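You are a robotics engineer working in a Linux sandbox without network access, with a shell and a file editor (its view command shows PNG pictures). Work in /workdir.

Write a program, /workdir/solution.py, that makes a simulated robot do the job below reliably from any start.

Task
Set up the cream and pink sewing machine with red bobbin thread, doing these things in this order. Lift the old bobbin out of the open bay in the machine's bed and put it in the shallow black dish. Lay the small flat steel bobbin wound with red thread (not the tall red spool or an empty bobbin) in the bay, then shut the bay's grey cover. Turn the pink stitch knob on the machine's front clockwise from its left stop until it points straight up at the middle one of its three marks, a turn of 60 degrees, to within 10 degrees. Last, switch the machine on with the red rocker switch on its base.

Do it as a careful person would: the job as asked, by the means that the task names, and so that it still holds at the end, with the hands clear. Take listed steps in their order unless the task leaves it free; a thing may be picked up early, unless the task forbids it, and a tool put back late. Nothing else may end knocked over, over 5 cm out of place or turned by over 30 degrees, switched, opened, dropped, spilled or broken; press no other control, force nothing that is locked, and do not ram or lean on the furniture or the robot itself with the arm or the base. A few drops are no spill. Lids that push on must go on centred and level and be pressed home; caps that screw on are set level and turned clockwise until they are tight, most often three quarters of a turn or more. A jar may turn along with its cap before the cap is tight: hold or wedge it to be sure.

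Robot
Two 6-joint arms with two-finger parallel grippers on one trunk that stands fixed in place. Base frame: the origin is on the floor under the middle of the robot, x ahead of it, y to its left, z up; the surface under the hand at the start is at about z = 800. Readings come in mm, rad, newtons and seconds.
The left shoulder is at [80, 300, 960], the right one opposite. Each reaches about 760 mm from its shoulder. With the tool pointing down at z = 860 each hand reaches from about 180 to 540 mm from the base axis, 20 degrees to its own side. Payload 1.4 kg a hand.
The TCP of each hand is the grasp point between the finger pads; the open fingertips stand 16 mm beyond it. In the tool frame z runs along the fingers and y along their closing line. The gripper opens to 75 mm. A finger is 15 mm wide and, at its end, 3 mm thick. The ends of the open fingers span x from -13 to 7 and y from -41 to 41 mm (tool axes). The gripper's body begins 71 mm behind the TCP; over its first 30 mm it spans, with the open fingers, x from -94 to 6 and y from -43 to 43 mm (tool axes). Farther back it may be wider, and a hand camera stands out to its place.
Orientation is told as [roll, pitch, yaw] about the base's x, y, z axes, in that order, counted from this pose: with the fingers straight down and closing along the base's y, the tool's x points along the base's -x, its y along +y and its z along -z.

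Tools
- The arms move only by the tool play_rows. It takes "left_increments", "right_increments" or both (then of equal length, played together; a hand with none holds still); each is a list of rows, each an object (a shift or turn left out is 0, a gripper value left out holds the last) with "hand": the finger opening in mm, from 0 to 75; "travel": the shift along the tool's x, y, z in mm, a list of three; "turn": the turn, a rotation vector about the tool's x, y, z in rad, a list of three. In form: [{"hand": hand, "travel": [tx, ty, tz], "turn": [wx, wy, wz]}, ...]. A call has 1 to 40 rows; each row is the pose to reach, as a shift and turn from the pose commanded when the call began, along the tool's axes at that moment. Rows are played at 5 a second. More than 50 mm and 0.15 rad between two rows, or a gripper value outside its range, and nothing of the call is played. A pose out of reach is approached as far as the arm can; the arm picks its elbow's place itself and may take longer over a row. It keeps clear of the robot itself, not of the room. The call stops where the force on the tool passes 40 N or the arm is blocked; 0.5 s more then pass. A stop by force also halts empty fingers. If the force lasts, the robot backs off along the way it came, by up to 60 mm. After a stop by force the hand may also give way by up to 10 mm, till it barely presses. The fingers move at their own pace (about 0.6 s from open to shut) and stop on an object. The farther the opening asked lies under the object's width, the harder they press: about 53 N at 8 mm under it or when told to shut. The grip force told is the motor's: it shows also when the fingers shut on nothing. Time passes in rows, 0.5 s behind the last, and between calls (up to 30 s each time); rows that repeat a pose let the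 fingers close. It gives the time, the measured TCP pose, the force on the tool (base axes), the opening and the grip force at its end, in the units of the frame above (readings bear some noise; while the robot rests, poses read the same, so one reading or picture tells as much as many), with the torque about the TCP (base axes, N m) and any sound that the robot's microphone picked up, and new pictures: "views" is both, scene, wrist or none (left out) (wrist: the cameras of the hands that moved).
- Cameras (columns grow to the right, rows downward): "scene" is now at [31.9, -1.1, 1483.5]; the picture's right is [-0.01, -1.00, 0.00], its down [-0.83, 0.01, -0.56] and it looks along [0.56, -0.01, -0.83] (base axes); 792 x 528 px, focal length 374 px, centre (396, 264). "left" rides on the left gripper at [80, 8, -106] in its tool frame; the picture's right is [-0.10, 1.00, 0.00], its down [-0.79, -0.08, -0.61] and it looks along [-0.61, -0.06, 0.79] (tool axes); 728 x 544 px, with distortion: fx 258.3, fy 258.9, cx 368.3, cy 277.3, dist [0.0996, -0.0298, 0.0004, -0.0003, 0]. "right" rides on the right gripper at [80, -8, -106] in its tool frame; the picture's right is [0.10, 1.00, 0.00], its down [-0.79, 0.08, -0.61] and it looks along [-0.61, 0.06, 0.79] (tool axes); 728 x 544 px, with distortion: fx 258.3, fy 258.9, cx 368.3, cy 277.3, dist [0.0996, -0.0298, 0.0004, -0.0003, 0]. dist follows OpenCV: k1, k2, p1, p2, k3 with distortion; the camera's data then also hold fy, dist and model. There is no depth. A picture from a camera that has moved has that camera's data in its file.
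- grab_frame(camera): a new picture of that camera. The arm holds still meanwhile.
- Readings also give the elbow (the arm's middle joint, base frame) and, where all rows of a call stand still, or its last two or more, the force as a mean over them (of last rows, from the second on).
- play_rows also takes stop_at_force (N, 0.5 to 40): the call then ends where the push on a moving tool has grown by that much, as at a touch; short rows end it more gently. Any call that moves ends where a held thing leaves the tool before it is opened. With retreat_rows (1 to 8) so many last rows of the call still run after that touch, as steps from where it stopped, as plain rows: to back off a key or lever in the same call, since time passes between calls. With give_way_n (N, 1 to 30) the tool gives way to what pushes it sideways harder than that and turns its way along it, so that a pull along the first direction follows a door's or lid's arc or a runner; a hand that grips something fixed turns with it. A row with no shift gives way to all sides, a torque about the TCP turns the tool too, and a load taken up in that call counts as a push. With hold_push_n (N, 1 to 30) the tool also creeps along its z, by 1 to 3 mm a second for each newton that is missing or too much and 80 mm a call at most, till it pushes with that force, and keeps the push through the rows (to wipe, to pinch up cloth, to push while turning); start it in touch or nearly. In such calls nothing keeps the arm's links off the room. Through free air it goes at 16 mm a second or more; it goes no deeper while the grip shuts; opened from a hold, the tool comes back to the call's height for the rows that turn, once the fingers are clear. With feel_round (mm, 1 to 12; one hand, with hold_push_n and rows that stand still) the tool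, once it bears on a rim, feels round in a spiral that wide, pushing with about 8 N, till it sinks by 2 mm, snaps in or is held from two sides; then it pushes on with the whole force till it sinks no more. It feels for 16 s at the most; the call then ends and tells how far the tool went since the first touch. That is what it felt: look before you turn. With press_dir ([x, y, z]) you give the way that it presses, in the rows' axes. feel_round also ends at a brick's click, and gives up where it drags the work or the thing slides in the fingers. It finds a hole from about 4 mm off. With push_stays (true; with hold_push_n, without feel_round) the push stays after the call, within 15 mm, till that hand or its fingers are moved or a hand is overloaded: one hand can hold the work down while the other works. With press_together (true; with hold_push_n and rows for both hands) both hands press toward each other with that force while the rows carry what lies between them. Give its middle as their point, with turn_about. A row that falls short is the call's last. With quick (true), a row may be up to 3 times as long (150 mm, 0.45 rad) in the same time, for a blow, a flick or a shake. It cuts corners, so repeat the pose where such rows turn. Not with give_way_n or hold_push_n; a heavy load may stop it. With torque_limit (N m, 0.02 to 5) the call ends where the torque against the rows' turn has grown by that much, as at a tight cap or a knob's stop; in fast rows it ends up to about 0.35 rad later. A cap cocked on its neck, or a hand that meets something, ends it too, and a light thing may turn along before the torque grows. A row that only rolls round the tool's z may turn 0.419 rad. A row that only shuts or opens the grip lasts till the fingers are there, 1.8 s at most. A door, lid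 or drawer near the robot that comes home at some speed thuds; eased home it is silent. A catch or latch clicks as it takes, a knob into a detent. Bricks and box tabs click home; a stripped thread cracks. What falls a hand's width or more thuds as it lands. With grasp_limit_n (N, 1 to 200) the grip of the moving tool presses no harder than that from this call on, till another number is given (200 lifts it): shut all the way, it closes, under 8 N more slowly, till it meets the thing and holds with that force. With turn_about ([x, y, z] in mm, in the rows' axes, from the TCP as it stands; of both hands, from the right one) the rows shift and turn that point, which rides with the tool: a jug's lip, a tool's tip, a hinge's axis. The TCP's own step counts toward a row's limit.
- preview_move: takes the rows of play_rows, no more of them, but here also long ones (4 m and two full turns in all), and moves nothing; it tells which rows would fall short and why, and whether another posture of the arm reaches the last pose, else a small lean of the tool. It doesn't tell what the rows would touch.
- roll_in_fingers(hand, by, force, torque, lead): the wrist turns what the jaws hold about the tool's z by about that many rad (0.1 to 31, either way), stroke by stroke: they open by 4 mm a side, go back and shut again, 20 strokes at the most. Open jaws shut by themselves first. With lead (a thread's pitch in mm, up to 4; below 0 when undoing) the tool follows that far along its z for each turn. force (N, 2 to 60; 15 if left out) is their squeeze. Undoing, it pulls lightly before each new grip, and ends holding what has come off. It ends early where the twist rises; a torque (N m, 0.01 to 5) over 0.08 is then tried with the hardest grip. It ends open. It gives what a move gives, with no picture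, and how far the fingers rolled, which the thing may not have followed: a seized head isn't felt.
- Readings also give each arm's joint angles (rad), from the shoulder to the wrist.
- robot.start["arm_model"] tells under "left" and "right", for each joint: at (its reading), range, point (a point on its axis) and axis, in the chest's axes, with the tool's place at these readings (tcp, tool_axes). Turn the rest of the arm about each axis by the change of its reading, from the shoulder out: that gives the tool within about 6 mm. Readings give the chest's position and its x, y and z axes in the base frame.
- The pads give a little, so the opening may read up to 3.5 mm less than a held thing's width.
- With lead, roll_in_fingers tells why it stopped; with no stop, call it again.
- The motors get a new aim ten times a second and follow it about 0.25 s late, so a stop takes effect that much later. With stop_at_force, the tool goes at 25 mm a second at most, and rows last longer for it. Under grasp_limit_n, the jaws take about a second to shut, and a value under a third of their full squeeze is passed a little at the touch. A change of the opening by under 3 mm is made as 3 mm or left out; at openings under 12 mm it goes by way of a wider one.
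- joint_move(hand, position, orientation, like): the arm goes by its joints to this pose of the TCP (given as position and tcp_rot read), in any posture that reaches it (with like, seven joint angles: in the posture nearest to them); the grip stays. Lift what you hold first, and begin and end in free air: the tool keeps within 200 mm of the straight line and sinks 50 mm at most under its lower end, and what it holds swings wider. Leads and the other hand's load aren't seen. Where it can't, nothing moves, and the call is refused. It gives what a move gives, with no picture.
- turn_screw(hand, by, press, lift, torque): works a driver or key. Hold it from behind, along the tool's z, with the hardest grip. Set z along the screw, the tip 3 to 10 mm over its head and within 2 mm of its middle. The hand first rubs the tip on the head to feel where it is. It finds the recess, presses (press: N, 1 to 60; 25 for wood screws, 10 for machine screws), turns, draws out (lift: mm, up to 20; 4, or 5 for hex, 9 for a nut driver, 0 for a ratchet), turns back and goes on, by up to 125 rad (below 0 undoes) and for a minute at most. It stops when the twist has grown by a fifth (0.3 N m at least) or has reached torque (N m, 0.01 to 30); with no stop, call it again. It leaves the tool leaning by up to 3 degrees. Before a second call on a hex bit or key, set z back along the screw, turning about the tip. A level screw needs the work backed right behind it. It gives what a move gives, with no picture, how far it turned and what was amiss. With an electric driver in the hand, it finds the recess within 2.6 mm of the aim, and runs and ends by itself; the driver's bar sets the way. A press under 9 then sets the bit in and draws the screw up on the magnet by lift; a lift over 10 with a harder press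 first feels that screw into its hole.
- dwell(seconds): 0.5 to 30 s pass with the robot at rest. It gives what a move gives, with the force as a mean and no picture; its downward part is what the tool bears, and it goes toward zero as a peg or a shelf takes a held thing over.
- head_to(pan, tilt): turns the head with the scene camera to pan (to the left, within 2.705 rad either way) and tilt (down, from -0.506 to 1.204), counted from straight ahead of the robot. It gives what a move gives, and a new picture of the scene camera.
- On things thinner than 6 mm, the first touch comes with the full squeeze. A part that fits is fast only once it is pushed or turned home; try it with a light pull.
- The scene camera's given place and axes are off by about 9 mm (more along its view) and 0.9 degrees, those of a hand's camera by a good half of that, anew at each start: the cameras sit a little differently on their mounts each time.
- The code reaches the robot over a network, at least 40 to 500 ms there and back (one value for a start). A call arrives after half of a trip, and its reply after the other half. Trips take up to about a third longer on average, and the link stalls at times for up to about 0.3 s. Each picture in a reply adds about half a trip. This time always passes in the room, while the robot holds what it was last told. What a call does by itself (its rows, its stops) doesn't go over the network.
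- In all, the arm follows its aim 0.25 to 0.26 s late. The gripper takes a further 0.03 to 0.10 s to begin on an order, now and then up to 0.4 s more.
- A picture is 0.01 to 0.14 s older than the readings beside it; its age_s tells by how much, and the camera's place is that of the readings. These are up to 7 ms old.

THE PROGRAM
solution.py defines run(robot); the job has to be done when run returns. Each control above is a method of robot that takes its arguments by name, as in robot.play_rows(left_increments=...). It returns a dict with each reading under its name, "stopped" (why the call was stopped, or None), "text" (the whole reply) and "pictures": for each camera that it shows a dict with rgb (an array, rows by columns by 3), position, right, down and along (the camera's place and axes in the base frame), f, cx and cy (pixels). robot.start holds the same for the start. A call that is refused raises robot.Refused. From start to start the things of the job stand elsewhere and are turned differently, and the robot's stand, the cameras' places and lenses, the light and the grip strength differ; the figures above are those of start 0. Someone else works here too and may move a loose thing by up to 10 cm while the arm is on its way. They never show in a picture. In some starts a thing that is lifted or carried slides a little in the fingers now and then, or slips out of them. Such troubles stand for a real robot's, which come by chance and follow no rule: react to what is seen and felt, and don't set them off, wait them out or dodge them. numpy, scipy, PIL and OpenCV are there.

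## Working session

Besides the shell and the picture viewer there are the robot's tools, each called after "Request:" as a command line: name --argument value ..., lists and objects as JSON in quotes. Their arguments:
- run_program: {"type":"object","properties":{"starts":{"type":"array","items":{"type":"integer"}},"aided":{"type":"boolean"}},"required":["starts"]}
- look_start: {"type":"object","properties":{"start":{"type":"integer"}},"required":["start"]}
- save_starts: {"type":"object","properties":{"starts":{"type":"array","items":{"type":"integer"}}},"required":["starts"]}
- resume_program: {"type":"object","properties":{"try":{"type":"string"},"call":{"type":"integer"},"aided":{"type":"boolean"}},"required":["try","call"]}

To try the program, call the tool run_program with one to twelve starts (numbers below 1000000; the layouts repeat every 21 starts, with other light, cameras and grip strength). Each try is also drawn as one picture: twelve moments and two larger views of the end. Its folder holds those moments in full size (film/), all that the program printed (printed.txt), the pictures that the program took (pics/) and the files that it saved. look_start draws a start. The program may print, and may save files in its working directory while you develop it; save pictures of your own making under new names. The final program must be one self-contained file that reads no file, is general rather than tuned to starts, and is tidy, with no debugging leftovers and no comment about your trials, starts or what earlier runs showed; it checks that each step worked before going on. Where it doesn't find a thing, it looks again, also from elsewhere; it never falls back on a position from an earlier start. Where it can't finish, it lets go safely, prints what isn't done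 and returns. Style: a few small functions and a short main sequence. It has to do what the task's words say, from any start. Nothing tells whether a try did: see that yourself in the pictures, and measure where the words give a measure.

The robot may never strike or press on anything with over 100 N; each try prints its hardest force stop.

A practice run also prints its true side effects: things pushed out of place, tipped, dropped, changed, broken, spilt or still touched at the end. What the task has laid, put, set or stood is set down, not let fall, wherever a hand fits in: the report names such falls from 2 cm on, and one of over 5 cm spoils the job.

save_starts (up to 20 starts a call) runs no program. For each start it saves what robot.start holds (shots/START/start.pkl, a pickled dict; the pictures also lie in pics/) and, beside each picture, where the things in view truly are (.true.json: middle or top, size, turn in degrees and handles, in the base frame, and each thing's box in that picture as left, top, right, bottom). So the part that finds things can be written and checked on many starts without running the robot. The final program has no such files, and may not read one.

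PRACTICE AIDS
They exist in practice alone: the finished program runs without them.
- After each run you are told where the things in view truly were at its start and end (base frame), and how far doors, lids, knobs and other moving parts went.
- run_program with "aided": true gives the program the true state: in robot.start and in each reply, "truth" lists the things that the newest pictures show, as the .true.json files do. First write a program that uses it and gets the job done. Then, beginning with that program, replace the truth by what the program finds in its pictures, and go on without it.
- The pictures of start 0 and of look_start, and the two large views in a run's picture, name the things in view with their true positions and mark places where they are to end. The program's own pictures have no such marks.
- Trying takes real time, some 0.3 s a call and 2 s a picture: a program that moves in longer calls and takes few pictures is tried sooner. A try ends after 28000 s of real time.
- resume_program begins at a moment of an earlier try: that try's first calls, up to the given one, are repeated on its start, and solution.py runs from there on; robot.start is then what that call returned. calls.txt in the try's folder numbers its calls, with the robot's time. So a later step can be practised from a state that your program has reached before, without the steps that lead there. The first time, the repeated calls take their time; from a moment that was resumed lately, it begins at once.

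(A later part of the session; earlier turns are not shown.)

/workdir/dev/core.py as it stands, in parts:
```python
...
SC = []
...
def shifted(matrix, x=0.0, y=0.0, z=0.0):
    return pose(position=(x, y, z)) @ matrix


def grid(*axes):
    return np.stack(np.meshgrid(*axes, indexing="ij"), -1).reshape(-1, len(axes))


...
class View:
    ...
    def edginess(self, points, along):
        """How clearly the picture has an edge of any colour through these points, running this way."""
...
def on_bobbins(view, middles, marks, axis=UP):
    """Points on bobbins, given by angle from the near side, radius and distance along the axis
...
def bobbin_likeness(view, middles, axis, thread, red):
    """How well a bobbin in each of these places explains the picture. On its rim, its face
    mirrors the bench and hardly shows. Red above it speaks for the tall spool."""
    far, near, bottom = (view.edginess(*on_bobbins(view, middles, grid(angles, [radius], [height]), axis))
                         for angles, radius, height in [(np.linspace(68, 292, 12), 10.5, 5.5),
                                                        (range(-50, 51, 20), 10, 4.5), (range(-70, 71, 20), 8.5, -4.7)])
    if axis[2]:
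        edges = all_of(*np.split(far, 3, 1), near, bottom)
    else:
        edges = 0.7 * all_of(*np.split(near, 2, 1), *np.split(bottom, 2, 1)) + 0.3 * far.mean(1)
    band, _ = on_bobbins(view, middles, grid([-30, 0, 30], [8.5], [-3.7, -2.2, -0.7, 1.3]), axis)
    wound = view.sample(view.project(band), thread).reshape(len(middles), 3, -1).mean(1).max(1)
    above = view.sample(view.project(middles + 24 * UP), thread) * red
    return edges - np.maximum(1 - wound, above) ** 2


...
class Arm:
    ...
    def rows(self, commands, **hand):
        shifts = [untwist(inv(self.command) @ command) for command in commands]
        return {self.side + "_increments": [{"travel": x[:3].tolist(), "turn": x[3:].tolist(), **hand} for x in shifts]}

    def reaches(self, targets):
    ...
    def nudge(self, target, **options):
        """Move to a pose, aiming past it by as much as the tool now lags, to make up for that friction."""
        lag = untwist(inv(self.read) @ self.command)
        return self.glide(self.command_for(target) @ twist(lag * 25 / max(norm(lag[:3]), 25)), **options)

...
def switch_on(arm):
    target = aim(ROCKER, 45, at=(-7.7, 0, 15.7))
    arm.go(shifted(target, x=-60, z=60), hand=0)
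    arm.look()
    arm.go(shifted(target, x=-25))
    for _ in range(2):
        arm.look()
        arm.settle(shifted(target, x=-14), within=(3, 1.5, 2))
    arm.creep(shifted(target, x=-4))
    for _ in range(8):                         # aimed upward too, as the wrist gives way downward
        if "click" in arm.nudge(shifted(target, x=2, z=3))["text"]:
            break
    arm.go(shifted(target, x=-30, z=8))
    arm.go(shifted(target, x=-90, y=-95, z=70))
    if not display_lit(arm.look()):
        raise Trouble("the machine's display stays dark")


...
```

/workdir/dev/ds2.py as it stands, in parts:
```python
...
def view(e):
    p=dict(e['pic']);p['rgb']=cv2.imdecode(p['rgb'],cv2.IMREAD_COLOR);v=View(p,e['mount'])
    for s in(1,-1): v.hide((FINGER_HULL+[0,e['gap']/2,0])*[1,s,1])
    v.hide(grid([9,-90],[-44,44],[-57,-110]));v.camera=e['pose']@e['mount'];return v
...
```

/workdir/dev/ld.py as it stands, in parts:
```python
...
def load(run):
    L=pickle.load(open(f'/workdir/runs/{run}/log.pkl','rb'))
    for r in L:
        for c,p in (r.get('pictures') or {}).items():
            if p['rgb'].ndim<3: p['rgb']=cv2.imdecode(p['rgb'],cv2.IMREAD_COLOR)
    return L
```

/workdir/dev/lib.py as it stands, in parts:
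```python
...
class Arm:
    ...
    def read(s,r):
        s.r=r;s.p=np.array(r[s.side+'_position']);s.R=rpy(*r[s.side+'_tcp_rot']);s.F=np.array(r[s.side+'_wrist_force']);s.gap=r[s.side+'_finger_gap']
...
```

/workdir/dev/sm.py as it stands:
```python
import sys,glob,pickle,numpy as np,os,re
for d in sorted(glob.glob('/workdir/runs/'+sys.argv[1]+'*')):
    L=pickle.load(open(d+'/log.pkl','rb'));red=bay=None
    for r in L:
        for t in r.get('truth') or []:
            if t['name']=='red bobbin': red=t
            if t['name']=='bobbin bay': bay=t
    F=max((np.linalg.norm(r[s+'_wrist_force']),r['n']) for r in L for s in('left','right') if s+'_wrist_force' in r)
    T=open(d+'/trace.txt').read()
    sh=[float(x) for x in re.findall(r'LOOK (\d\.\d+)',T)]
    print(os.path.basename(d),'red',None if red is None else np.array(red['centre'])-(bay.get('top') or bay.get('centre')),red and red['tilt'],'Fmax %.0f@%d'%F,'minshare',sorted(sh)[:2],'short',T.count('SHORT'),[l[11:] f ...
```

Request:
run_program --starts '[66,67,68,69,70,72]' --aided true

```text
start 66: the program ran to its end; ended at 260 s after 173 calls; force stops 0; side effects: none; picture: runs/019_start66/film.png
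truly, at the start (base frame, mm): fitted bobbin middle [540.0, 40.0, 849.0], turned 90.0 degrees; coin dish top [340.0, -130.0, 804.0], turned 90.0 degrees; red bobbin middle [475.0, 88.0, 806.0], turned -13.0 degrees; bobbin bay top [540.0, 40.0, 843.0], turned -90.0 degrees; bobbin cover middle [569.0, 40.0, 896.0], turned to 100.0 degrees (shut 0.0, open 100.0); stitch dial middle [563.0, -110.0, 990.0], turned to 0.0 degrees (shut 0.0, open 120.0); sewing machine power switch middle [512.0, -140.0, 829.0], turned to -12.0 degrees (shut -12.0, open 12.0); denim pocket middle [361.0, 382.0, 801.0], its own corners [[435.0, 324.0, 801.0], [418.0, 451.0, 801.0], [290.0, 439.0, 801.0], [308.0, 312.0, 801.0]], 100% lying open; worn knee panel middle [352.0, 203.0, 801.0], its own corners [[411.0, 121.0, 801.0], [431.0, 258.0, 801.0], [296.0, 282.0, 801.0], [276.0, 146.0, 801.0]], 100% lying open; red thread spool middle [505.0, -240.0, 827.0], turned -90.0 degrees; empty bobbin middle [515.0, -360.0, 806.0], turned -90.0 degrees; coin dish middle [340.0, -130.0, 807.0], turned 90.0 degrees; pin cushion middle [341.0, -501.0, 819.0]; sewing bench upper left drawer middle [415.0, -405.0, 689.0], slid to 0.0 (shut 0.0, open 328.0); sewing bench upper far left drawer middle [415.0, 185.0, 689.0], slid to 0.0 (shut 0.0, open 328.0); presser foot lever middle [572.0, 192.0, 1000.0], turned to 0.2 degrees (shut 0.0, open 50.0)
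truly, at the end (base frame, mm): fitted bobbin middle [342.0, -131.0, 810.0], turned 89.0 degrees; coin dish top [340.0, -130.0, 804.0], turned 90.0 degrees; bobbin bay top [540.0, 40.0, 843.0], turned -90.0 degrees; bobbin cover middle [528.0, 40.0, 863.0], turned to -0.0 degrees (shut 0.0, open 100.0); stitch dial middle [563.0, -110.0, 990.0], turned to 59.6 degrees (shut 0.0, open 120.0); sewing machine power switch middle [512.0, -140.0, 831.0], turned to 12.0 degrees (shut -12.0, open 12.0); worn knee panel middle [352.0, 203.0, 801.0], its own corners [[411.0, 121.0, 801.0], [431.0, 258.0, 801.0], [296.0, 282.0, 801.0], [276.0, 146.0, 801.0]], 100% lying open; denim pocket middle [361.0, 382.0, 801.0], its own corners [[435.0, 324.0, 801.0], [418.0, 451.0, 801.0], [290.0, 439.0, 801.0], [308.0, 312.0, 801.0]], 100% lying open; red thread spool middle [505.0, -240.0, 827.0], turned -90.0 degrees; coin dish middle [340.0, -130.0, 807.0], turned 90.0 degrees; empty bobbin middle [515.0, -360.0, 806.0], turned -90.0 degrees; presser foot lever middle [572.0, 192.0, 999.0], turned to 0.8 degrees (shut 0.0, open 50.0); pin cushion middle [341.0, -501.0, 819.0]; empty bobbin middle [515.0, -400.0, 806.0], turned -90.0 degrees; sewing machine sew key middle [577.0, 142.0, 990.0], slid to -0.0 (shut 0.0, open 3.0); sewing bench upper far left drawer middle [415.0, 185.0, 689.0], slid to 0.0 (shut 0.0, open 328.0)
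truly, parts that move: bobbin cover turns from 0 (shut) to 100 (open) degrees: 100 at the start, -0 to 100 on the way, -0 at the end; stitch dial turns from 0 (shut) to 120 (open) degrees: 0 at the start, 0 to 59.6 on the way, 59.6 at the end; sewing machine power switch turns from -12 (shut) to 12 (open) degrees: -12 at the start, -12 to 12 on the way, 12 at the end; sewing bench upper left drawer slides from 0 (shut) to 328 (open) mm: 0 at the start, 0 to 0 on the way, 0 at the end; sewing bench upper far left drawer slides from 0 (shut) to 328 (open) mm: 0 at the start, 0 to 0 on the way, 0 at the end; presser foot lever turns from 0 (shut) to 50 (open) degrees: 0.2 at the start, 0.2 to 0.8 on the way, 0.8 at the end; sewing machine sew key slides from 0 (shut) to 3 (open) mm: -0 at the start, -0 to -0 on the way, -0 at the end; sewing machine needle bar slides from 0 (shut) to 12 (open) mm: -0 at the start, -0 to -0 on the way, -0 at the end

start 67: the program ran to its end; ended at 297 s after 193 calls; force stops 0; side effects: none; picture: runs/019_start67/film.png
truly, at the start (base frame, mm): fitted bobbin middle [540.0, 40.0, 849.0], turned 90.0 degrees; coin dish top [340.0, -130.0, 804.0], turned 90.0 degrees; red bobbin middle [282.0, 89.0, 806.0], turned 137.0 degrees; bobbin bay top [540.0, 40.0, 843.0], turned -90.0 degrees; bobbin cover middle [569.0, 40.0, 896.0], turned to 100.0 degrees (shut 0.0, open 100.0); stitch dial middle [563.0, -110.0, 990.0], turned to 0.0 degrees (shut 0.0, open 120.0); sewing machine power switch middle [512.0, -140.0, 829.0], turned to -12.0 degrees (shut -12.0, open 12.0); denim pocket middle [361.0, 382.0, 801.0], its own corners [[435.0, 324.0, 801.0], [418.0, 451.0, 801.0], [290.0, 439.0, 801.0], [308.0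, 312.0, 801.0]], 100% lying open; worn knee panel middle [352.0, 203.0, 801.0], its own corners [[411.0, 121.0, 801.0], [431.0, 258.0, 801.0], [296.0, 282.0, 801.0], [276.0, 146.0, 801.0]], 100% lying open; red thread spool middle [505.0, -240.0, 827.0], turned -90.0 degrees; empty bobbin middle [515.0, -360.0, 806.0], turned -90.0 degrees; coin dish middle [340.0, -130.0, 807.0], turned 90.0 degrees; pin cushion middle [341.0, -501.0, 819.0]; sewing bench upper left drawer middle [415.0, -405.0, 689.0], slid to 0.0 (shut 0.0, open 328.0); sewing bench upper far left drawer middle [415.0, 185.0, 689.0], slid to 0.0 (shut 0.0, open 328.0); presser foot lever middle [572.0, 192.0, 1000.0], turned to 0.2 degrees (shut 0.0, open 50.0)
truly, at the end (base frame, mm): fitted bobbin middle [340.0, -132.0, 810.0], turned 90.0 degrees; coin dish top [340.0, -130.0, 804.0], turned 90.0 degrees; bobbin bay top [540.0, 40.0, 843.0], turned -90.0 degrees; bobbin cover middle [528.0, 40.0, 863.0], turned to -0.0 degrees (shut 0.0, open 100.0); stitch dial middle [563.0, -110.0, 990.0], turned to 58.6 degrees (shut 0.0, open 120.0); sewing machine power switch middle [512.0, -140.0, 831.0], turned to 12.0 degrees (shut -12.0, open 12.0); worn knee panel middle [352.0, 203.0, 801.0], its own corners [[411.0, 121.0, 801.0], [431.0, 258.0, 801.0], [296.0, 282.0, 801.0], [276.0, 146.0, 801.0]], 100% lying open; denim pocket middle [361.0, 382.0, 801.0], its own corners [[435.0, 324.0, 801.0], [418.0, 451.0, 801.0], [290.0, 439.0, 801.0], [308.0, 312.0, 801.0]], 100% lying open; red thread spool middle [505.0, -240.0, 827.0], turned -90.0 degrees; coin dish middle [340.0, -130.0, 807.0], turned 90.0 degrees; empty bobbin middle [515.0, -360.0, 806.0], turned -90.0 degrees; presser foot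 lever middle [572.0, 192.0, 999.0], turned to 0.8 degrees (shut 0.0, open 50.0); pin cushion middle [341.0, -501.0, 819.0]; empty bobbin middle [515.0, -400.0, 806.0], turned -90.0 degrees; sewing machine sew key middle [577.0, 142.0, 990.0], slid to -0.0 (shut 0.0, open 3.0); sewing bench upper far left drawer middle [415.0, 185.0, 689.0], slid to 0.0 (shut 0.0, open 328.0)
truly, parts that move: bobbin cover turns from 0 (shut) to 100 (open) degrees: 100 at the start, -0 to 100 on the way, -0 at the end; stitch dial turns from 0 (shut) to 120 (open) degrees: 0 at the start, 0 to 58.6 on the way, 58.6 at the end; sewing machine power switch turns from -12 (shut) to 12 (open) degrees: -12 at the start, -12 to 12 on the way, 12 at the end; sewing bench upper left drawer slides from 0 (shut) to 328 (open) mm: 0 at the start, 0 to 0 on the way, 0 at the end; sewing bench upper far left drawer slides from 0 (shut) to 328 (open) mm: 0 at the start, 0 to 0 on the way, 0 at the end; presser foot lever turns from 0 (shut) to 50 (open) degrees: 0.2 at the start, 0.2 to 0.8 on the way, 0.8 at the end; sewing machine sew key slides from 0 (shut) to 3 (open) mm: -0 at the start, -0 to -0 on the way, -0 at the end; sewing machine needle bar slides from 0 (shut) to 12 (open) mm: -0 at the start, -0 to -0 on the way, -0 at the end
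Trying again: the machine's display stays dark

start 68: the program ran to its end; ended at 293 s after 177 calls; force stops 0; side effects: none; picture: runs/019_start68/film.png
truly, at the start (base frame, mm): fitted bobbin middle [540.0, 40.0, 849.0], turned 90.0 degrees; coin dish top [340.0, -130.0, 804.0], turned 90.0 degrees; red bobbin middle [412.0, 42.0, 806.0], turned 71.0 degrees; bobbin bay top [540.0, 40.0, 843.0], turned -90.0 degrees; bobbin cover middle [569.0, 40.0, 896.0], turned to 100.0 degrees (shut 0.0, open 100.0); stitch dial middle [563.0, -110.0, 990.0], turned to 0.0 degrees (shut 0.0, open 120.0); sewing machine power switch middle [512.0, -140.0, 829.0], turned to -12.0 degrees (shut -12.0, open 12.0); denim pocket middle [361.0, 382.0, 801.0], its own corners [[435.0, 324.0, 801.0], [418.0, 451.0, 801.0], [290.0, 439.0, 801.0], [308.0, 312.0, 801.0]], 100% lying open; worn knee panel middle [352.0, 203.0, 801.0], its own corners [[411.0, 121.0, 801.0], [431.0, 258.0, 801.0], [296.0, 282.0, 801.0], [276.0, 146.0, 801.0]], 100% lying open; red thread spool middle [505.0, -240.0, 827.0], turned -90.0 degrees; empty bobbin middle [515.0, -360.0, 806.0], turned -90.0 degrees; coin dish middle [340.0, -130.0, 807.0], turned 90.0 degrees; pin cushion middle [341.0, -501.0, 819.0]; sewing bench upper left drawer middle [415.0, -405.0, 689.0], slid to 0.0 (shut 0.0, open 328.0); sewing bench upper far left drawer middle [415.0, 185.0, 689.0], slid to 0.0 (shut 0.0, open 328.0); presser foot lever middle [572.0, 192.0, 1000.0], turned to 0.2 degrees (shut 0.0, open 50.0)
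truly, at the end (base frame, mm): fitted bobbin middle [341.0, -131.0, 810.0], turned 90.0 degrees; coin dish top [340.0, -130.0, 804.0], turned 90.0 degrees; bobbin bay top [540.0, 40.0, 843.0], turned -90.0 degrees; bobbin cover middle [528.0, 40.0, 863.0], turned to -0.0 degrees (shut 0.0, open 100.0); stitch dial middle [563.0, -110.0, 990.0], turned to 59.6 degrees (shut 0.0, open 120.0); sewing machine power switch middle [512.0, -140.0, 831.0], turned to 12.0 degrees (shut -12.0, open 12.0); worn knee panel middle [352.0, 203.0, 801.0], its own corners [[411.0, 121.0, 801.0], [431.0, 258.0, 801.0], [296.0, 282.0, 801.0], [276.0, 146.0, 801.0]], 100% lying open; denim pocket middle [361.0, 382.0, 801.0], its own corners [[435.0, 324.0, 801.0], [418.0, 451.0, 801.0], [290.0, 439.0, 801.0], [308.0, 312.0, 801.0]], 100% lying open; red thread spool middle [505.0, -240.0, 827.0], turned -90.0 degrees; coin dish middle [340.0, -130.0, 807.0], turned 90.0 degrees; empty bobbin middle [515.0, -360.0, 806.0], turned -90.0 degrees; presser foot lever middle [572.0, 192.0, 999.0], turned to 0.8 degrees (shut 0.0, open 50.0); pin cushion middle [341.0, -501.0, 819.0]; empty bobbin middle [515.0, -400.0, 806.0], turned -90.0 degrees; sewing machine sew key middle [577.0, 142.0, 990.0], slid to -0.0 (shut 0.0, open 3.0); sewing bench upper far left drawer middle [415.0, 185.0, 689.0], slid to 0.0 (shut 0.0, open 328.0)
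truly, parts that move: bobbin cover turns from 0 (shut) to 100 (open) degrees: 100 at the start, -0 to 100 on the way, -0 at the end; stitch dial turns from 0 (shut) to 120 (open) degrees: 0 at the start, 0 to 59.6 on the way, 59.6 at the end; sewing machine power switch turns from -12 (shut) to 12 (open) degrees: -12 at the start, -12 to 12 on the way, 12 at the end; sewing bench upper left drawer slides from 0 (shut) to 328 (open) mm: 0 at the start, 0 to 0 on the way, 0 at the end; sewing bench upper far left drawer slides from 0 (shut) to 328 (open) mm: 0 at the start, 0 to 0 on the way, 0 at the end; presser foot lever turns from 0 (shut) to 50 (open) degrees: 0.2 at the start, 0.2 to 0.8 on the way, 0.8 at the end; sewing machine sew key slides from 0 (shut) to 3 (open) mm: -0 at the start, -0 to -0 on the way, -0 at the end; sewing machine needle bar slides from 0 (shut) to 12 (open) mm: -0 at the start, -0 to -0 on the way, -0 at the end

start 69: the program ran to its end; ended at 253 s after 171 calls; force stops 0; side effects: none; picture: runs/019_start69/film.png
truly, at the start (base frame, mm): fitted bobbin middle [540.0, 40.0, 849.0], turned 90.0 degrees; coin dish top [340.0, -130.0, 804.0], turned 90.0 degrees; red bobbin middle [362.0, -10.0, 806.0], turned 159.0 degrees; bobbin bay top [540.0, 40.0, 843.0], turned -90.0 degrees; bobbin cover middle [569.0, 40.0, 896.0], turned to 100.0 degrees (shut 0.0, open 100.0); stitch dial middle [563.0, -110.0, 990.0], turned to 0.0 degrees (shut 0.0, open 120.0); sewing machine power switch middle [512.0, -140.0, 829.0], turned to -12.0 degrees (shut -12.0, open 12.0); denim pocket middle [361.0, 382.0, 801.0], its own corners [[435.0, 324.0, 801.0], [418.0, 451.0, 801.0], [290.0, 439.0, 801.0],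 [308.0, 312.0, 801.0]], 100% lying open; worn knee panel middle [352.0, 203.0, 801.0], its own corners [[411.0, 121.0, 801.0], [431.0, 258.0, 801.0], [296.0, 282.0, 801.0], [276.0, 146.0, 801.0]], 100% lying open; red thread spool middle [505.0, -240.0, 827.0], turned -90.0 degrees; empty bobbin middle [515.0, -360.0, 806.0], turned -90.0 degrees; coin dish middle [340.0, -130.0, 807.0], turned 90.0 degrees; pin cushion middle [341.0, -501.0, 819.0]; sewing bench upper left drawer middle [415.0, -405.0, 689.0], slid to 0.0 (shut 0.0, open 328.0); sewing bench upper far left drawer middle [415.0, 185.0, 689.0], slid to 0.0 (shut 0.0, open 328.0); presser foot lever middle [572.0, 192.0, 1000.0], turned to 0.2 degrees (shut 0.0, open 50.0)
truly, at the end (base frame, mm): fitted bobbin middle [340.0, -126.0, 810.0], turned 90.0 degrees; coin dish top [340.0, -130.0, 804.0], turned 90.0 degrees; bobbin bay top [540.0, 40.0, 843.0], turned -90.0 degrees; bobbin cover middle [528.0, 40.0, 863.0], turned to -0.0 degrees (shut 0.0, open 100.0); stitch dial middle [563.0, -110.0, 990.0], turned to 59.7 degrees (shut 0.0, open 120.0); sewing machine power switch middle [512.0, -140.0, 831.0], turned to 12.0 degrees (shut -12.0, open 12.0); worn knee panel middle [352.0, 203.0, 801.0], its own corners [[411.0, 121.0, 801.0], [431.0, 258.0, 801.0], [296.0, 282.0, 801.0], [276.0, 146.0, 801.0]], 100% lying open; denim pocket middle [361.0, 382.0, 801.0], its own corners [[435.0, 324.0, 801.0], [418.0, 451.0, 801.0], [290.0, 439.0, 801.0], [308.0, 312.0, 801.0]], 100% lying open; red thread spool middle [505.0, -240.0, 827.0], turned -90.0 degrees; coin dish middle [340.0, -130.0, 807.0], turned 90.0 degrees; empty bobbin middle [515.0, -360.0, 806.0], turned -90.0 degrees; presser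 foot lever middle [572.0, 192.0, 999.0], turned to 0.8 degrees (shut 0.0, open 50.0); pin cushion middle [341.0, -501.0, 819.0]; empty bobbin middle [515.0, -400.0, 806.0], turned -90.0 degrees; sewing machine sew key middle [577.0, 142.0, 990.0], slid to -0.0 (shut 0.0, open 3.0); sewing bench upper far left drawer middle [415.0, 185.0, 689.0], slid to 0.0 (shut 0.0, open 328.0)
truly, parts that move: bobbin cover turns from 0 (shut) to 100 (open) degrees: 100 at the start, -0 to 100 on the way, -0 at the end; stitch dial turns from 0 (shut) to 120 (open) degrees: 0 at the start, 0 to 59.7 on the way, 59.7 at the end; sewing machine power switch turns from -12 (shut) to 12 (open) degrees: -12 at the start, -12 to 12 on the way, 12 at the end; sewing bench upper left drawer slides from 0 (shut) to 328 (open) mm: 0 at the start, 0 to 0 on the way, 0 at the end; sewing bench upper far left drawer slides from 0 (shut) to 328 (open) mm: 0 at the start, 0 to 0 on the way, 0 at the end; presser foot lever turns from 0 (shut) to 50 (open) degrees: 0.2 at the start, 0.2 to 0.8 on the way, 0.8 at the end; sewing machine sew key slides from 0 (shut) to 3 (open) mm: -0 at the start, -0 to -0 on the way, -0 at the end; sewing machine needle bar slides from 0 (shut) to 12 (open) mm: -0 at the start, -0 to -0 on the way, -0 at the end

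start 70: the program ran to its end; ended at 284 s after 182 calls; force stops 0; side effects: none; picture: runs/019_start70/film.png
truly, at the start (base frame, mm): fitted bobbin middle [540.0, -10.0, 849.0], turned 90.0 degrees; coin dish top [340.0, -180.0, 804.0], turned 90.0 degrees; red bobbin middle [405.0, 51.0, 806.0], turned 48.0 degrees; bobbin bay top [540.0, -10.0, 843.0], turned -90.0 degrees; bobbin cover middle [569.0, -10.0, 896.0], turned to 100.0 degrees (shut 0.0, open 100.0); stitch dial middle [563.0, -160.0, 990.0], turned to 0.0 degrees (shut 0.0, open 120.0); sewing machine power switch middle [512.0, -190.0, 829.0], turned to -12.0 degrees (shut -12.0, open 12.0); denim pocket middle [361.0, 332.0, 801.0], its own corners [[435.0, 274.0, 801.0], [418.0, 401.0, 801.0], [290.0, 389.0, 801.0], [308.0, 262.0, 801.0]], 100% lying open; red thread spool middle [505.0, -290.0, 827.0], turned -90.0 degrees; coin dish middle [340.0, -180.0, 807.0], turned 90.0 degrees; worn knee panel middle [352.0, 153.0, 801.0], its own corners [[411.0, 71.0, 801.0], [431.0, 208.0, 801.0], [296.0, 232.0, 801.0], [276.0, 96.0, 801.0]], 100% lying open; empty bobbin middle [515.0, -450.0, 806.0], turned -90.0 degrees; skirt hem panel middle [621.0, 331.0, 800.0], its own corners [[744.0, 275.0, 801.0], [738.0, 394.0, 801.0], [502.0, 383.0, 801.0], [507.0, 264.0, 801.0]], 100% lying open; sewing bench upper left drawer middle [415.0, -455.0, 689.0], slid to 0.0 (shut 0.0, open 328.0); sewing bench upper far left drawer middle [415.0, 135.0, 689.0], slid to 0.0 (shut 0.0, open 328.0); presser foot lever middle [572.0, 142.0, 1000.0], turned to 0.2 degrees (shut 0.0, open 50.0)
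truly, at the end (base frame, mm): fitted bobbin middle [338.0, -181.0, 810.0], turned 70.0 degrees; coin dish top [340.0, -180.0, 804.0], turned 90.0 degrees; bobbin bay top [540.0, -10.0, 843.0], turned -90.0 degrees; bobbin cover middle [528.0, -10.0, 863.0], turned to -0.0 degrees (shut 0.0, open 100.0); stitch dial middle [563.0, -160.0, 990.0], turned to 59.0 degrees (shut 0.0, open 120.0); sewing machine power switch middle [512.0, -190.0, 831.0], turned to 12.0 degrees (shut -12.0, open 12.0); worn knee panel middle [353.0, 151.0, 801.0], its own corners [[411.0, 69.0, 801.0], [432.0, 205.0, 801.0], [298.0, 232.0, 801.0], [276.0, 96.0, 801.0]], 100% lying open; denim pocket middle [361.0, 332.0, 801.0], its own corners [[435.0, 274.0, 801.0], [418.0, 401.0, 801.0], [290.0, 389.0, 801.0], [308.0, 262.0, 801.0]], 100% lying open; red thread spool middle [505.0, -290.0, 827.0], turned -90.0 degrees; coin dish middle [340.0, -180.0, 807.0], turned 90.0 degrees; empty bobbin middle [515.0, -410.0, 806.0], turned -90.0 degrees; pin cushion middle [341.0, -551.0, 819.0]; presser foot lever middle [572.0, 142.0, 999.0], turned to 0.8 degrees (shut 0.0, open 50.0); empty bobbin middle [515.0, -450.0, 806.0], turned -90.0 degrees; sewing machine sew key middle [577.0, 92.0, 990.0], slid to -0.0 (shut 0.0, open 3.0); sewing bench upper left drawer middle [415.0, -455.0, 689.0], slid to 0.0 (shut 0.0, open 328.0)
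truly, parts that move: bobbin cover turns from 0 (shut) to 100 (open) degrees: 100 at the start, -0 to 100 on the way, -0 at the end; stitch dial turns from 0 (shut) to 120 (open) degrees: 0 at the start, 0 to 59 on the way, 59 at the end; sewing machine power switch turns from -12 (shut) to 12 (open) degrees: -12 at the start, -12 to 12 on the way, 12 at the end; sewing bench upper left drawer slides from 0 (shut) to 328 (open) mm: 0 at the start, 0 to 0 on the way, 0 at the end; sewing bench upper far left drawer slides from 0 (shut) to 328 (open) mm: 0 at the start, 0 to 0 on the way, 0 at the end; presser foot lever turns from 0 (shut) to 50 (open) degrees: 0.2 at the start, 0.2 to 0.8 on the way, 0.8 at the end; sewing machine sew key slides from 0 (shut) to 3 (open) mm: -0 at the start, -0 to -0 on the way, -0 at the end; sewing machine needle bar slides from 0 (shut) to 12 (open) mm: -0 at the start, -0 to -0 on the way, -0 at the end

start 72: the program ran to its end; ended at 270 s after 174 calls; force stops 0; side effects: none; picture: runs/019_start72/film.png
truly, at the start (base frame, mm): fitted bobbin middle [540.0, 40.0, 849.0], turned 90.0 degrees; coin dish top [340.0, -130.0, 804.0], turned 90.0 degrees; red bobbin middle [416.0, 10.0, 806.0], turned -99.0 degrees; bobbin bay top [540.0, 40.0, 843.0], turned -90.0 degrees; bobbin cover middle [569.0, 40.0, 896.0], turned to 100.0 degrees (shut 0.0, open 100.0); stitch dial middle [563.0, -110.0, 990.0], turned to 0.0 degrees (shut 0.0, open 120.0); sewing machine power switch middle [512.0, -140.0, 829.0], turned to -12.0 degrees (shut -12.0, open 12.0); denim pocket middle [361.0, 382.0, 801.0], its own corners [[435.0, 324.0, 801.0], [418.0, 451.0, 801.0], [290.0, 439.0, 801.0], [308.0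, 312.0, 801.0]], 100% lying open; red thread spool middle [505.0, -240.0, 827.0], turned -90.0 degrees; worn knee panel middle [352.0, 203.0, 801.0], its own corners [[411.0, 121.0, 801.0], [431.0, 258.0, 801.0], [296.0, 282.0, 801.0], [276.0, 146.0, 801.0]], 100% lying open; empty bobbin middle [515.0, -360.0, 806.0], turned -90.0 degrees; coin dish middle [340.0, -130.0, 807.0], turned 90.0 degrees; pin cushion middle [341.0, -501.0, 819.0]; sewing bench upper left drawer middle [415.0, -405.0, 689.0], slid to 0.0 (shut 0.0, open 328.0); sewing bench upper far left drawer middle [415.0, 185.0, 689.0], slid to 0.0 (shut 0.0, open 328.0); presser foot lever middle [572.0, 192.0, 1000.0], turned to 0.2 degrees (shut 0.0, open 50.0)
truly, at the end (base frame, mm): fitted bobbin middle [343.0, -133.0, 810.0], turned 89.0 degrees; coin dish top [340.0, -130.0, 804.0], turned 90.0 degrees; bobbin bay top [540.0, 40.0, 843.0], turned -90.0 degrees; bobbin cover middle [528.0, 40.0, 863.0], turned to -0.0 degrees (shut 0.0, open 100.0); stitch dial middle [563.0, -110.0, 990.0], turned to 61.1 degrees (shut 0.0, open 120.0); sewing machine power switch middle [512.0, -140.0, 831.0], turned to 12.0 degrees (shut -12.0, open 12.0); worn knee panel middle [352.0, 203.0, 801.0], its own corners [[411.0, 121.0, 801.0], [431.0, 258.0, 801.0], [296.0, 282.0, 801.0], [276.0, 146.0, 801.0]], 100% lying open; denim pocket middle [361.0, 382.0, 801.0], its own corners [[435.0, 324.0, 801.0], [418.0, 451.0, 801.0], [290.0, 439.0, 801.0], [308.0, 312.0, 801.0]], 100% lying open; red thread spool middle [505.0, -240.0, 827.0], turned -90.0 degrees; coin dish middle [340.0, -130.0, 807.0], turned 90.0 degrees; empty bobbin middle [515.0, -360.0, 806.0], turned -90.0 degrees; presser foot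 lever middle [572.0, 192.0, 999.0], turned to 0.8 degrees (shut 0.0, open 50.0); pin cushion middle [341.0, -501.0, 819.0]; empty bobbin middle [515.0, -400.0, 806.0], turned -90.0 degrees; sewing machine sew key middle [577.0, 142.0, 990.0], slid to -0.0 (shut 0.0, open 3.0); sewing bench upper far left drawer middle [415.0, 185.0, 689.0], slid to 0.0 (shut 0.0, open 328.0)
truly, parts that move: bobbin cover turns from 0 (shut) to 100 (open) degrees: 100 at the start, -0 to 100 on the way, -0 at the end; stitch dial turns from 0 (shut) to 120 (open) degrees: 0 at the start, 0 to 61.2 on the way, 61.1 at the end; sewing machine power switch turns from -12 (shut) to 12 (open) degrees: -12 at the start, -12 to 12 on the way, 12 at the end; sewing bench upper left drawer slides from 0 (shut) to 328 (open) mm: 0 at the start, 0 to 0 on the way, 0 at the end; sewing bench upper far left drawer slides from 0 (shut) to 328 (open) mm: 0 at the start, 0 to 0 on the way, 0 at the end; presser foot lever turns from 0 (shut) to 50 (open) degrees: 0.2 at the start, 0.2 to 0.8 on the way, 0.8 at the end; sewing machine sew key slides from 0 (shut) to 3 (open) mm: -0 at the start, -0 to -0 on the way, -0 at the end; sewing machine needle bar slides from 0 (shut) to 12 (open) mm: -0 at the start, -0 to -0 on the way, -0 at the end
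```

```bash
cd /workdir; python dev/sm.py 019; grep -H "heard" runs/019*/trace.txt | grep " l " | cut -c6-140; sed -n '/== switch_on/,$p' runs/019_start67/trace.txt | cut -c1-120; grep -B1 -A12 "g 0.0" runs/019_start66/trace.txt | grep " l " | cut -c1-110 | head -20
```

```text
019_start66 red [3. 1. 6.] 0 Fmax 8@110 minshare [0.64, 0.66] short 0 []
019_start67 red [2. 0. 6.] 0 Fmax 10@27 minshare [0.67, 0.69] short 0 ["switch_on the machine's display stays dark"]
019_start68 red [3. 0. 6.] 0 Fmax 10@93 minshare [0.67, 0.69] short 0 []
019_start69 red [7. 2. 6.] 0 Fmax 8@33 minshare [0.69, 0.71] short 0 []
019_start70 red [2. 1. 6.] 0 Fmax 9@9 minshare [0.69, 0.7] short 0 []
019_start72 red [0. 2. 6.] 0 Fmax 7@1 minshare [0.7, 0.71] short 0 []
019_start66/trace.txt:129 l 186.8 tip [-6.4 -1.2 859.2] lag [-2 2 -10] F [0 0 2] g 0.0 heard: thud
019_start67/trace.txt:138 l 205.0 tip [-5.8 0.2 859. ] lag [-3 1 -11] F [-4 2 3] g 0.0 heard: thud
019_start68/trace.txt:131 l 208.2 tip [-7. -0.8 861.7] lag [-2 1 -8] F [-2 1 2] g 0.0 heard: thud
019_start69/trace.txt:129 l 181.8 tip [-6.5 -1.6 863. ] lag [-1 3 -8] F [0 0 2] g 0.0 heard: thud
019_start70/trace.txt:137 l 205.4 tip [-8.6 1. 859.3] lag [-1 0 -8] F [0 -1 3] g 0.0 heard: thud
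019_start72/trace.txt:131 l 191.3 tip [-5.7 -1.4 863.3] lag [-2 2 -10] F [0 1 2] g 0.0 heard: thud
== switch_on
166 r 257.1 tip [-105. -180.4 888.7] lag [2 0 -2] F [-4 -1 0] g 0.0
167 r LOOK 0.97 tip [-103.9 -175.8 888.8] moved [1. 4.6 0.1] fit[340, -132, 810]t0 red[542, 40, 849]t0 cover=-0.0 dial=5
168 r 260.1 tip [-72.6 -181.7 826.4] lag [5 1 0] F [-4 -1 1] g 0.0
169 r LOOK 0.91 tip [-72.4 -182. 825.4] moved [0.2 -0.3 -1. ] fit[340, -132, 810]t0 red[542, 40, 849]t0 cover=-0.0 dial=
170 r 262.5 tip [-54.4 -180.1 827.5] lag [2 1 -1] F [-3 -2 1] g 0.0
171 r LOOK 0.89 tip [-54.2 -179.9 827.9] moved [0.2 0.2 0.4] fit[340, -132, 810]t0 red[542, 40, 849]t0 cover=-0.0 dial=5
172 r 264.9 tip [-49.5 -178.8 828.4] lag [1 0 -2] F [-4 -1 2] g 0.0
173 r 266.2 tip [-46.4 -180.1 827.8] lag [1 -1 -3] F [-3 -1 1] g 0.0
174 r 267.5 tip [-45.7 -181.4 826.4] lag [5 0 0] F [-5 -2 -1] g 0.0
175 r 268.8 tip [-44.6 -181.2 825.3] lag [9 1 4] F [-5 -1 0] g 0.0 heard: click
176 r 270.3 tip [-73.9 -180.8 829.8] lag [1 0 5] F [4 1 -2] g 0.0
177 r 272.9 tip [-129.6 -273.2 896.3] lag [-3 -2 0] F [2 1 0] g 0.0
178 r LOOK 0.96 tip [-130.7 -274.9 897.6] moved [-1.1 -1.6 1.3] fit[340, -132, 810]t0 red[542, 40, 849]t0 cover=-0.0 dia
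> display_lit False 1.00
!! TROUBLE switch_on the machine's display stays dark
== switch_on
179 r 276.3 tip [-103.2 -181.3 887.3] lag [0 1 -1] F [-3 -3 -2] g 0.0
180 r LOOK 0.97 tip [-101.4 -181.4 886.9] moved [1.8 -0.1 -0.5] fit[340, -132, 810]t0 red[542, 40, 849]t0 cover=-0.0 dia
181 r 279.3 tip [-71.5 -181. 827.4] lag [4 0 -1] F [-4 -2 0] g 0.0
182 r LOOK 0.94 tip [-71.6 -179.6 826.6] moved [-0.2 1.4 -0.9] fit[340, -132, 810]t0 red[542, 40, 849]t0 cover=-0.0 dial
183 r 281.7 tip [-55.4 -179.8 829. ] lag [2 0 -3] F [-4 -2 1] g 0.0
184 r 283.0 tip [-55.6 -180. 827.4] lag [1 0 -4] F [-3 -1 2] g 0.0
185 r LOOK 0.89 tip [-55.9 -180.2 826.8] moved [-0.3 -0.2 -0.5] fit[340, -132, 810]t0 red[542, 40, 849]t0 cover=-0.0 dia
186 r 285.4 tip [-52.1 -180. 825.9] lag [2 -1 -3] F [-3 -2 1] g 0.0
187 r 286.7 tip [-46.5 -178.9 826.1] lag [2 -2 -2] F [-3 -2 0] g 0.0
188 r 288.0 tip [-45.7 -182.1 827.1] lag [6 0 0] F [-5 0 0] g 0.0
189 r 289.4 tip [-41.6 -180.5 829.3] lag [7 0 1] F [-5 -2 1] g 0.0 heard: click
190 r 291.1 tip [-73.2 -182.7 830.1] lag [0 2 5] F [3 2 -1] g 0.0
191 r 293.6 tip [-130.1 -273.2 898. ] lag [-3 -2 -1] F [3 2 0] g 0.0
192 r LOOK 0.93 tip [-131.2 -274.9 899.6] moved [-1. -1.7 1.6] fit[340, -132, 810]t0 red[542, 40, 849]t0 cover=-0.0 dial
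> display_lit True 1.00
193 r 297.0 tip [-198.2 -328.7 951.8] lag [-2 -1 -2] F [2 0 1] g 0.0
117 l 162.7 tip [-57.4 1.5 926.8] lag [1 -2 8] F [0 0 -2] g 67.8
118 l 164.4 tip [-9.7 -0.2 926.3] lag [2 0 -2] F [-4 4 0] g 0.0
119 l 165.7 tip [-8.6 -0.1 920.4] lag [3 0 -3] F [-2 2 1] g 0.0
120 l 166.9 tip [-7.6 0.3 915.2] lag [2 0 -4] F [-2 1 1] g 0.0
121 l 168.2 tip [-6.1 -1. 909.3] lag [0 1 -6] F [0 0 1] g 0.0
122 l 169.5 tip [-7.9 -0.9 902.4] lag [0 2 -8] F [1 0 2] g 0.0
123 l 170.7 tip [-8.2 0. 894.5] lag [0 2 -7] F [0 0 2] g 0.0
124 l 172.0 tip [-7.7 0. 887.9] lag [0 2 -7] F [0 0 2] g 0.0
125 l 173.3 tip [-8.2 0.8 881.3] lag [0 1 -6] F [2 -2 1] g 0.0
126 l 177.0 tip [-7.9 0.1 872.7] lag [0 1 -5] F [-1 -1 2] g 0.0
127 l 180.4 tip [-7. -0. 867.9] lag [-1 1 -7] F [0 0 2] g 0.0
128 l 184.3 tip [-8.3 0.1 859.7] lag [-1 1 -7] F [0 0 2] g 0.0
129 l 186.8 tip [-6.4 -1.2 859.2] lag [-2 2 -10] F [0 0 2] g 0.0 heard: thud
130 l 188.7 tip [-9.5 1.4 897.9] lag [1 -1 9] F [-1 1 -2] g 0.0
131 l 190.3 tip [-49.6 2.9 935.7] lag [-1 -2 9] F [2 0 -2] g 49.9
132 l LOOK 0.72 tip [-47.4 6. 941.7] moved [2.2 3.1 6. ] fit[342, -131, 810]t0 red[543, 41, 849]t0 cover=-0.0 
133 l 193.0 tip [-68.5 3. 946.9] lag [-2 0 4] F [3 -4 2] g 49.9
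134 l 197.0 tip [-196.4 248.3 953. ] lag [-3 2 -3] F [2 -1 1] g 49.9
```

```bash
cd /workdir; python - <<'E'
import pickle,glob
L=pickle.load(open('runs/019_start67/log.pkl','rb'))
for r in L[165:]:
    t=[x for x in r.get('truth') or [] if 'power' in x['name']]
    print(r['n'],r['t'],r['right_position'],[x.get('now') for x in t],[l for l in r['text'].split('\n') if 'heard' in l])
E
grep -H "heard" runs/01[2379]*/trace.txt | grep " r " | cut -c6-140 | awk '$6 ~ /\[-/' | cut -c1-110;  grep -H "heard" runs/01[2-9]*/trace.txt | grep -v "click\|thud" | head
```

```text
165 253.8 [499.4, -105.5, 982.4] [-12.0] []
166 257.1 [433.8, -138.9, 901.0] [-12.0] []
167 258.0 [433.9, -138.9, 901.0] [-12.0] []
168 260.1 [465.3, -144.8, 838.9] [-12.0] []
169 261.0 [465.3, -144.8, 839.0] [-12.0] []
170 262.5 [483.2, -143.2, 840.9] [-12.0] []
171 263.4 [483.3, -143.2, 841.0] [-12.0] []
172 264.9 [488.0, -142.1, 841.5] [-12.0] []
173 266.2 [491.3, -143.4, 841.0] [-11.7] []
174 267.5 [492.2, -144.7, 839.8] [-11.2] []
175 268.8 [493.3, -144.5, 838.7] [-7.0] ['heard: click']
176 270.3 [463.9, -143.8, 843.2] [-12.0] []
177 272.9 [407.2, -235.8, 909.5] [-12.0] []
178 273.8 [407.2, -235.8, 909.5] [-12.0] []
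179 276.3 [435.6, -142.6, 899.2] [-12.0] []
180 277.2 [435.6, -142.6, 899.2] [-12.0] []
181 279.3 [465.6, -142.3, 839.9] [-12.0] []
182 280.2 [465.6, -142.4, 839.9] [-12.0] []
183 281.7 [481.6, -142.8, 842.2] [-12.0] []
184 283.0 [481.5, -143.1, 840.6] [-12.0] []
185 283.9 [481.5, -143.1, 840.6] [-12.0] []
186 285.4 [485.3, -143.0, 839.7] [-12.0] []
187 286.7 [490.9, -141.9, 839.9] [-12.0] []
188 288.0 [491.9, -145.0, 841.1] [-11.0] []
189 289.4 [496.0, -143.4, 843.2] [12.0] ['heard: click']
190 291.1 [464.4, -145.4, 844.0] [12.0] []
191 293.6 [406.4, -235.5, 911.7] [12.0] []
192 294.5 [406.3, -235.5, 911.6] [12.0] []
193 297.0 [338.8, -288.7, 963.8] [12.0] []
```

```bash
cd /workdir/dev; python - <<'E'
s=open('core.py').read()
def rep(a,b):
    global s
    assert s.count(a)==1,(s.count(a),a)
    s=s.replace(a,b)
rep('''    for _ in range(8):                         # aimed upward too, as the wrist gives way downward
        if "click" in arm.nudge(shifted(target, x=2, z=3))["text"]:
            break
''','''    pressed = shifted(target, x=2, z=3)        # aimed upward too, as the wrist gives way downward
    for _ in range(7):
        if "click" in arm.nudge(pressed)["text"]:
            break
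    arm.nudge(pressed)                         # the click may come just before the rocker snaps over
''')
rep('''    far, near, bottom = (view.edginess(*on_bobbins(view, middles, grid(angles, [radius], [height]), axis))
                         for angles, radius, height in [(np.linspace(68, 292, 12), 10.5, 5.5),
                                                        (range(-50, 51, 20), 10, 4.5), (range(-70, 71, 20), 8.5, -4.7)])
''','''    arcs = [grid(np.linspace(68, 292, 12), [10.5], [5.5]), grid(range(-50, 51, 20), [10], [4.5]),
            grid(range(-70, 71, 20), [8.5], [-4.7])]
    far, near, bottom = (view.edginess(*on_bobbins(view, middles, arc, axis)) for arc in arcs)
''')
rep('''        return {self.side + "_increments": [{"travel": x[:3].tolist(), "turn": x[3:].tolist(), **hand} for x in shifts]}
''','''        rows = [{"travel": x[:3].tolist(), "turn": x[3:].tolist(), **hand} for x in shifts]
        return {self.side + "_increments": rows}
''')
open('core.py','w').write(s)
E
cat > final.sh <<'E'
cd /workdir; grep -v '^SC = \[\]$\|^ *SC\.append(' dev/core.py > solution.py; python -c "import ast;ast.parse(open('solution.py').read())"; grep -n "SC" solution.py; wc -l solution.py; md5sum solution.py; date
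E
sh final.sh; python -m pyflakes ../solution.py 2>&1 | head
```

```text
844 solution.py
a3bd92195f37fe1cba4fdb8cf0b9bbac  solution.py
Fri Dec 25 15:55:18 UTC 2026
python3.13: No module named pyflakes
```

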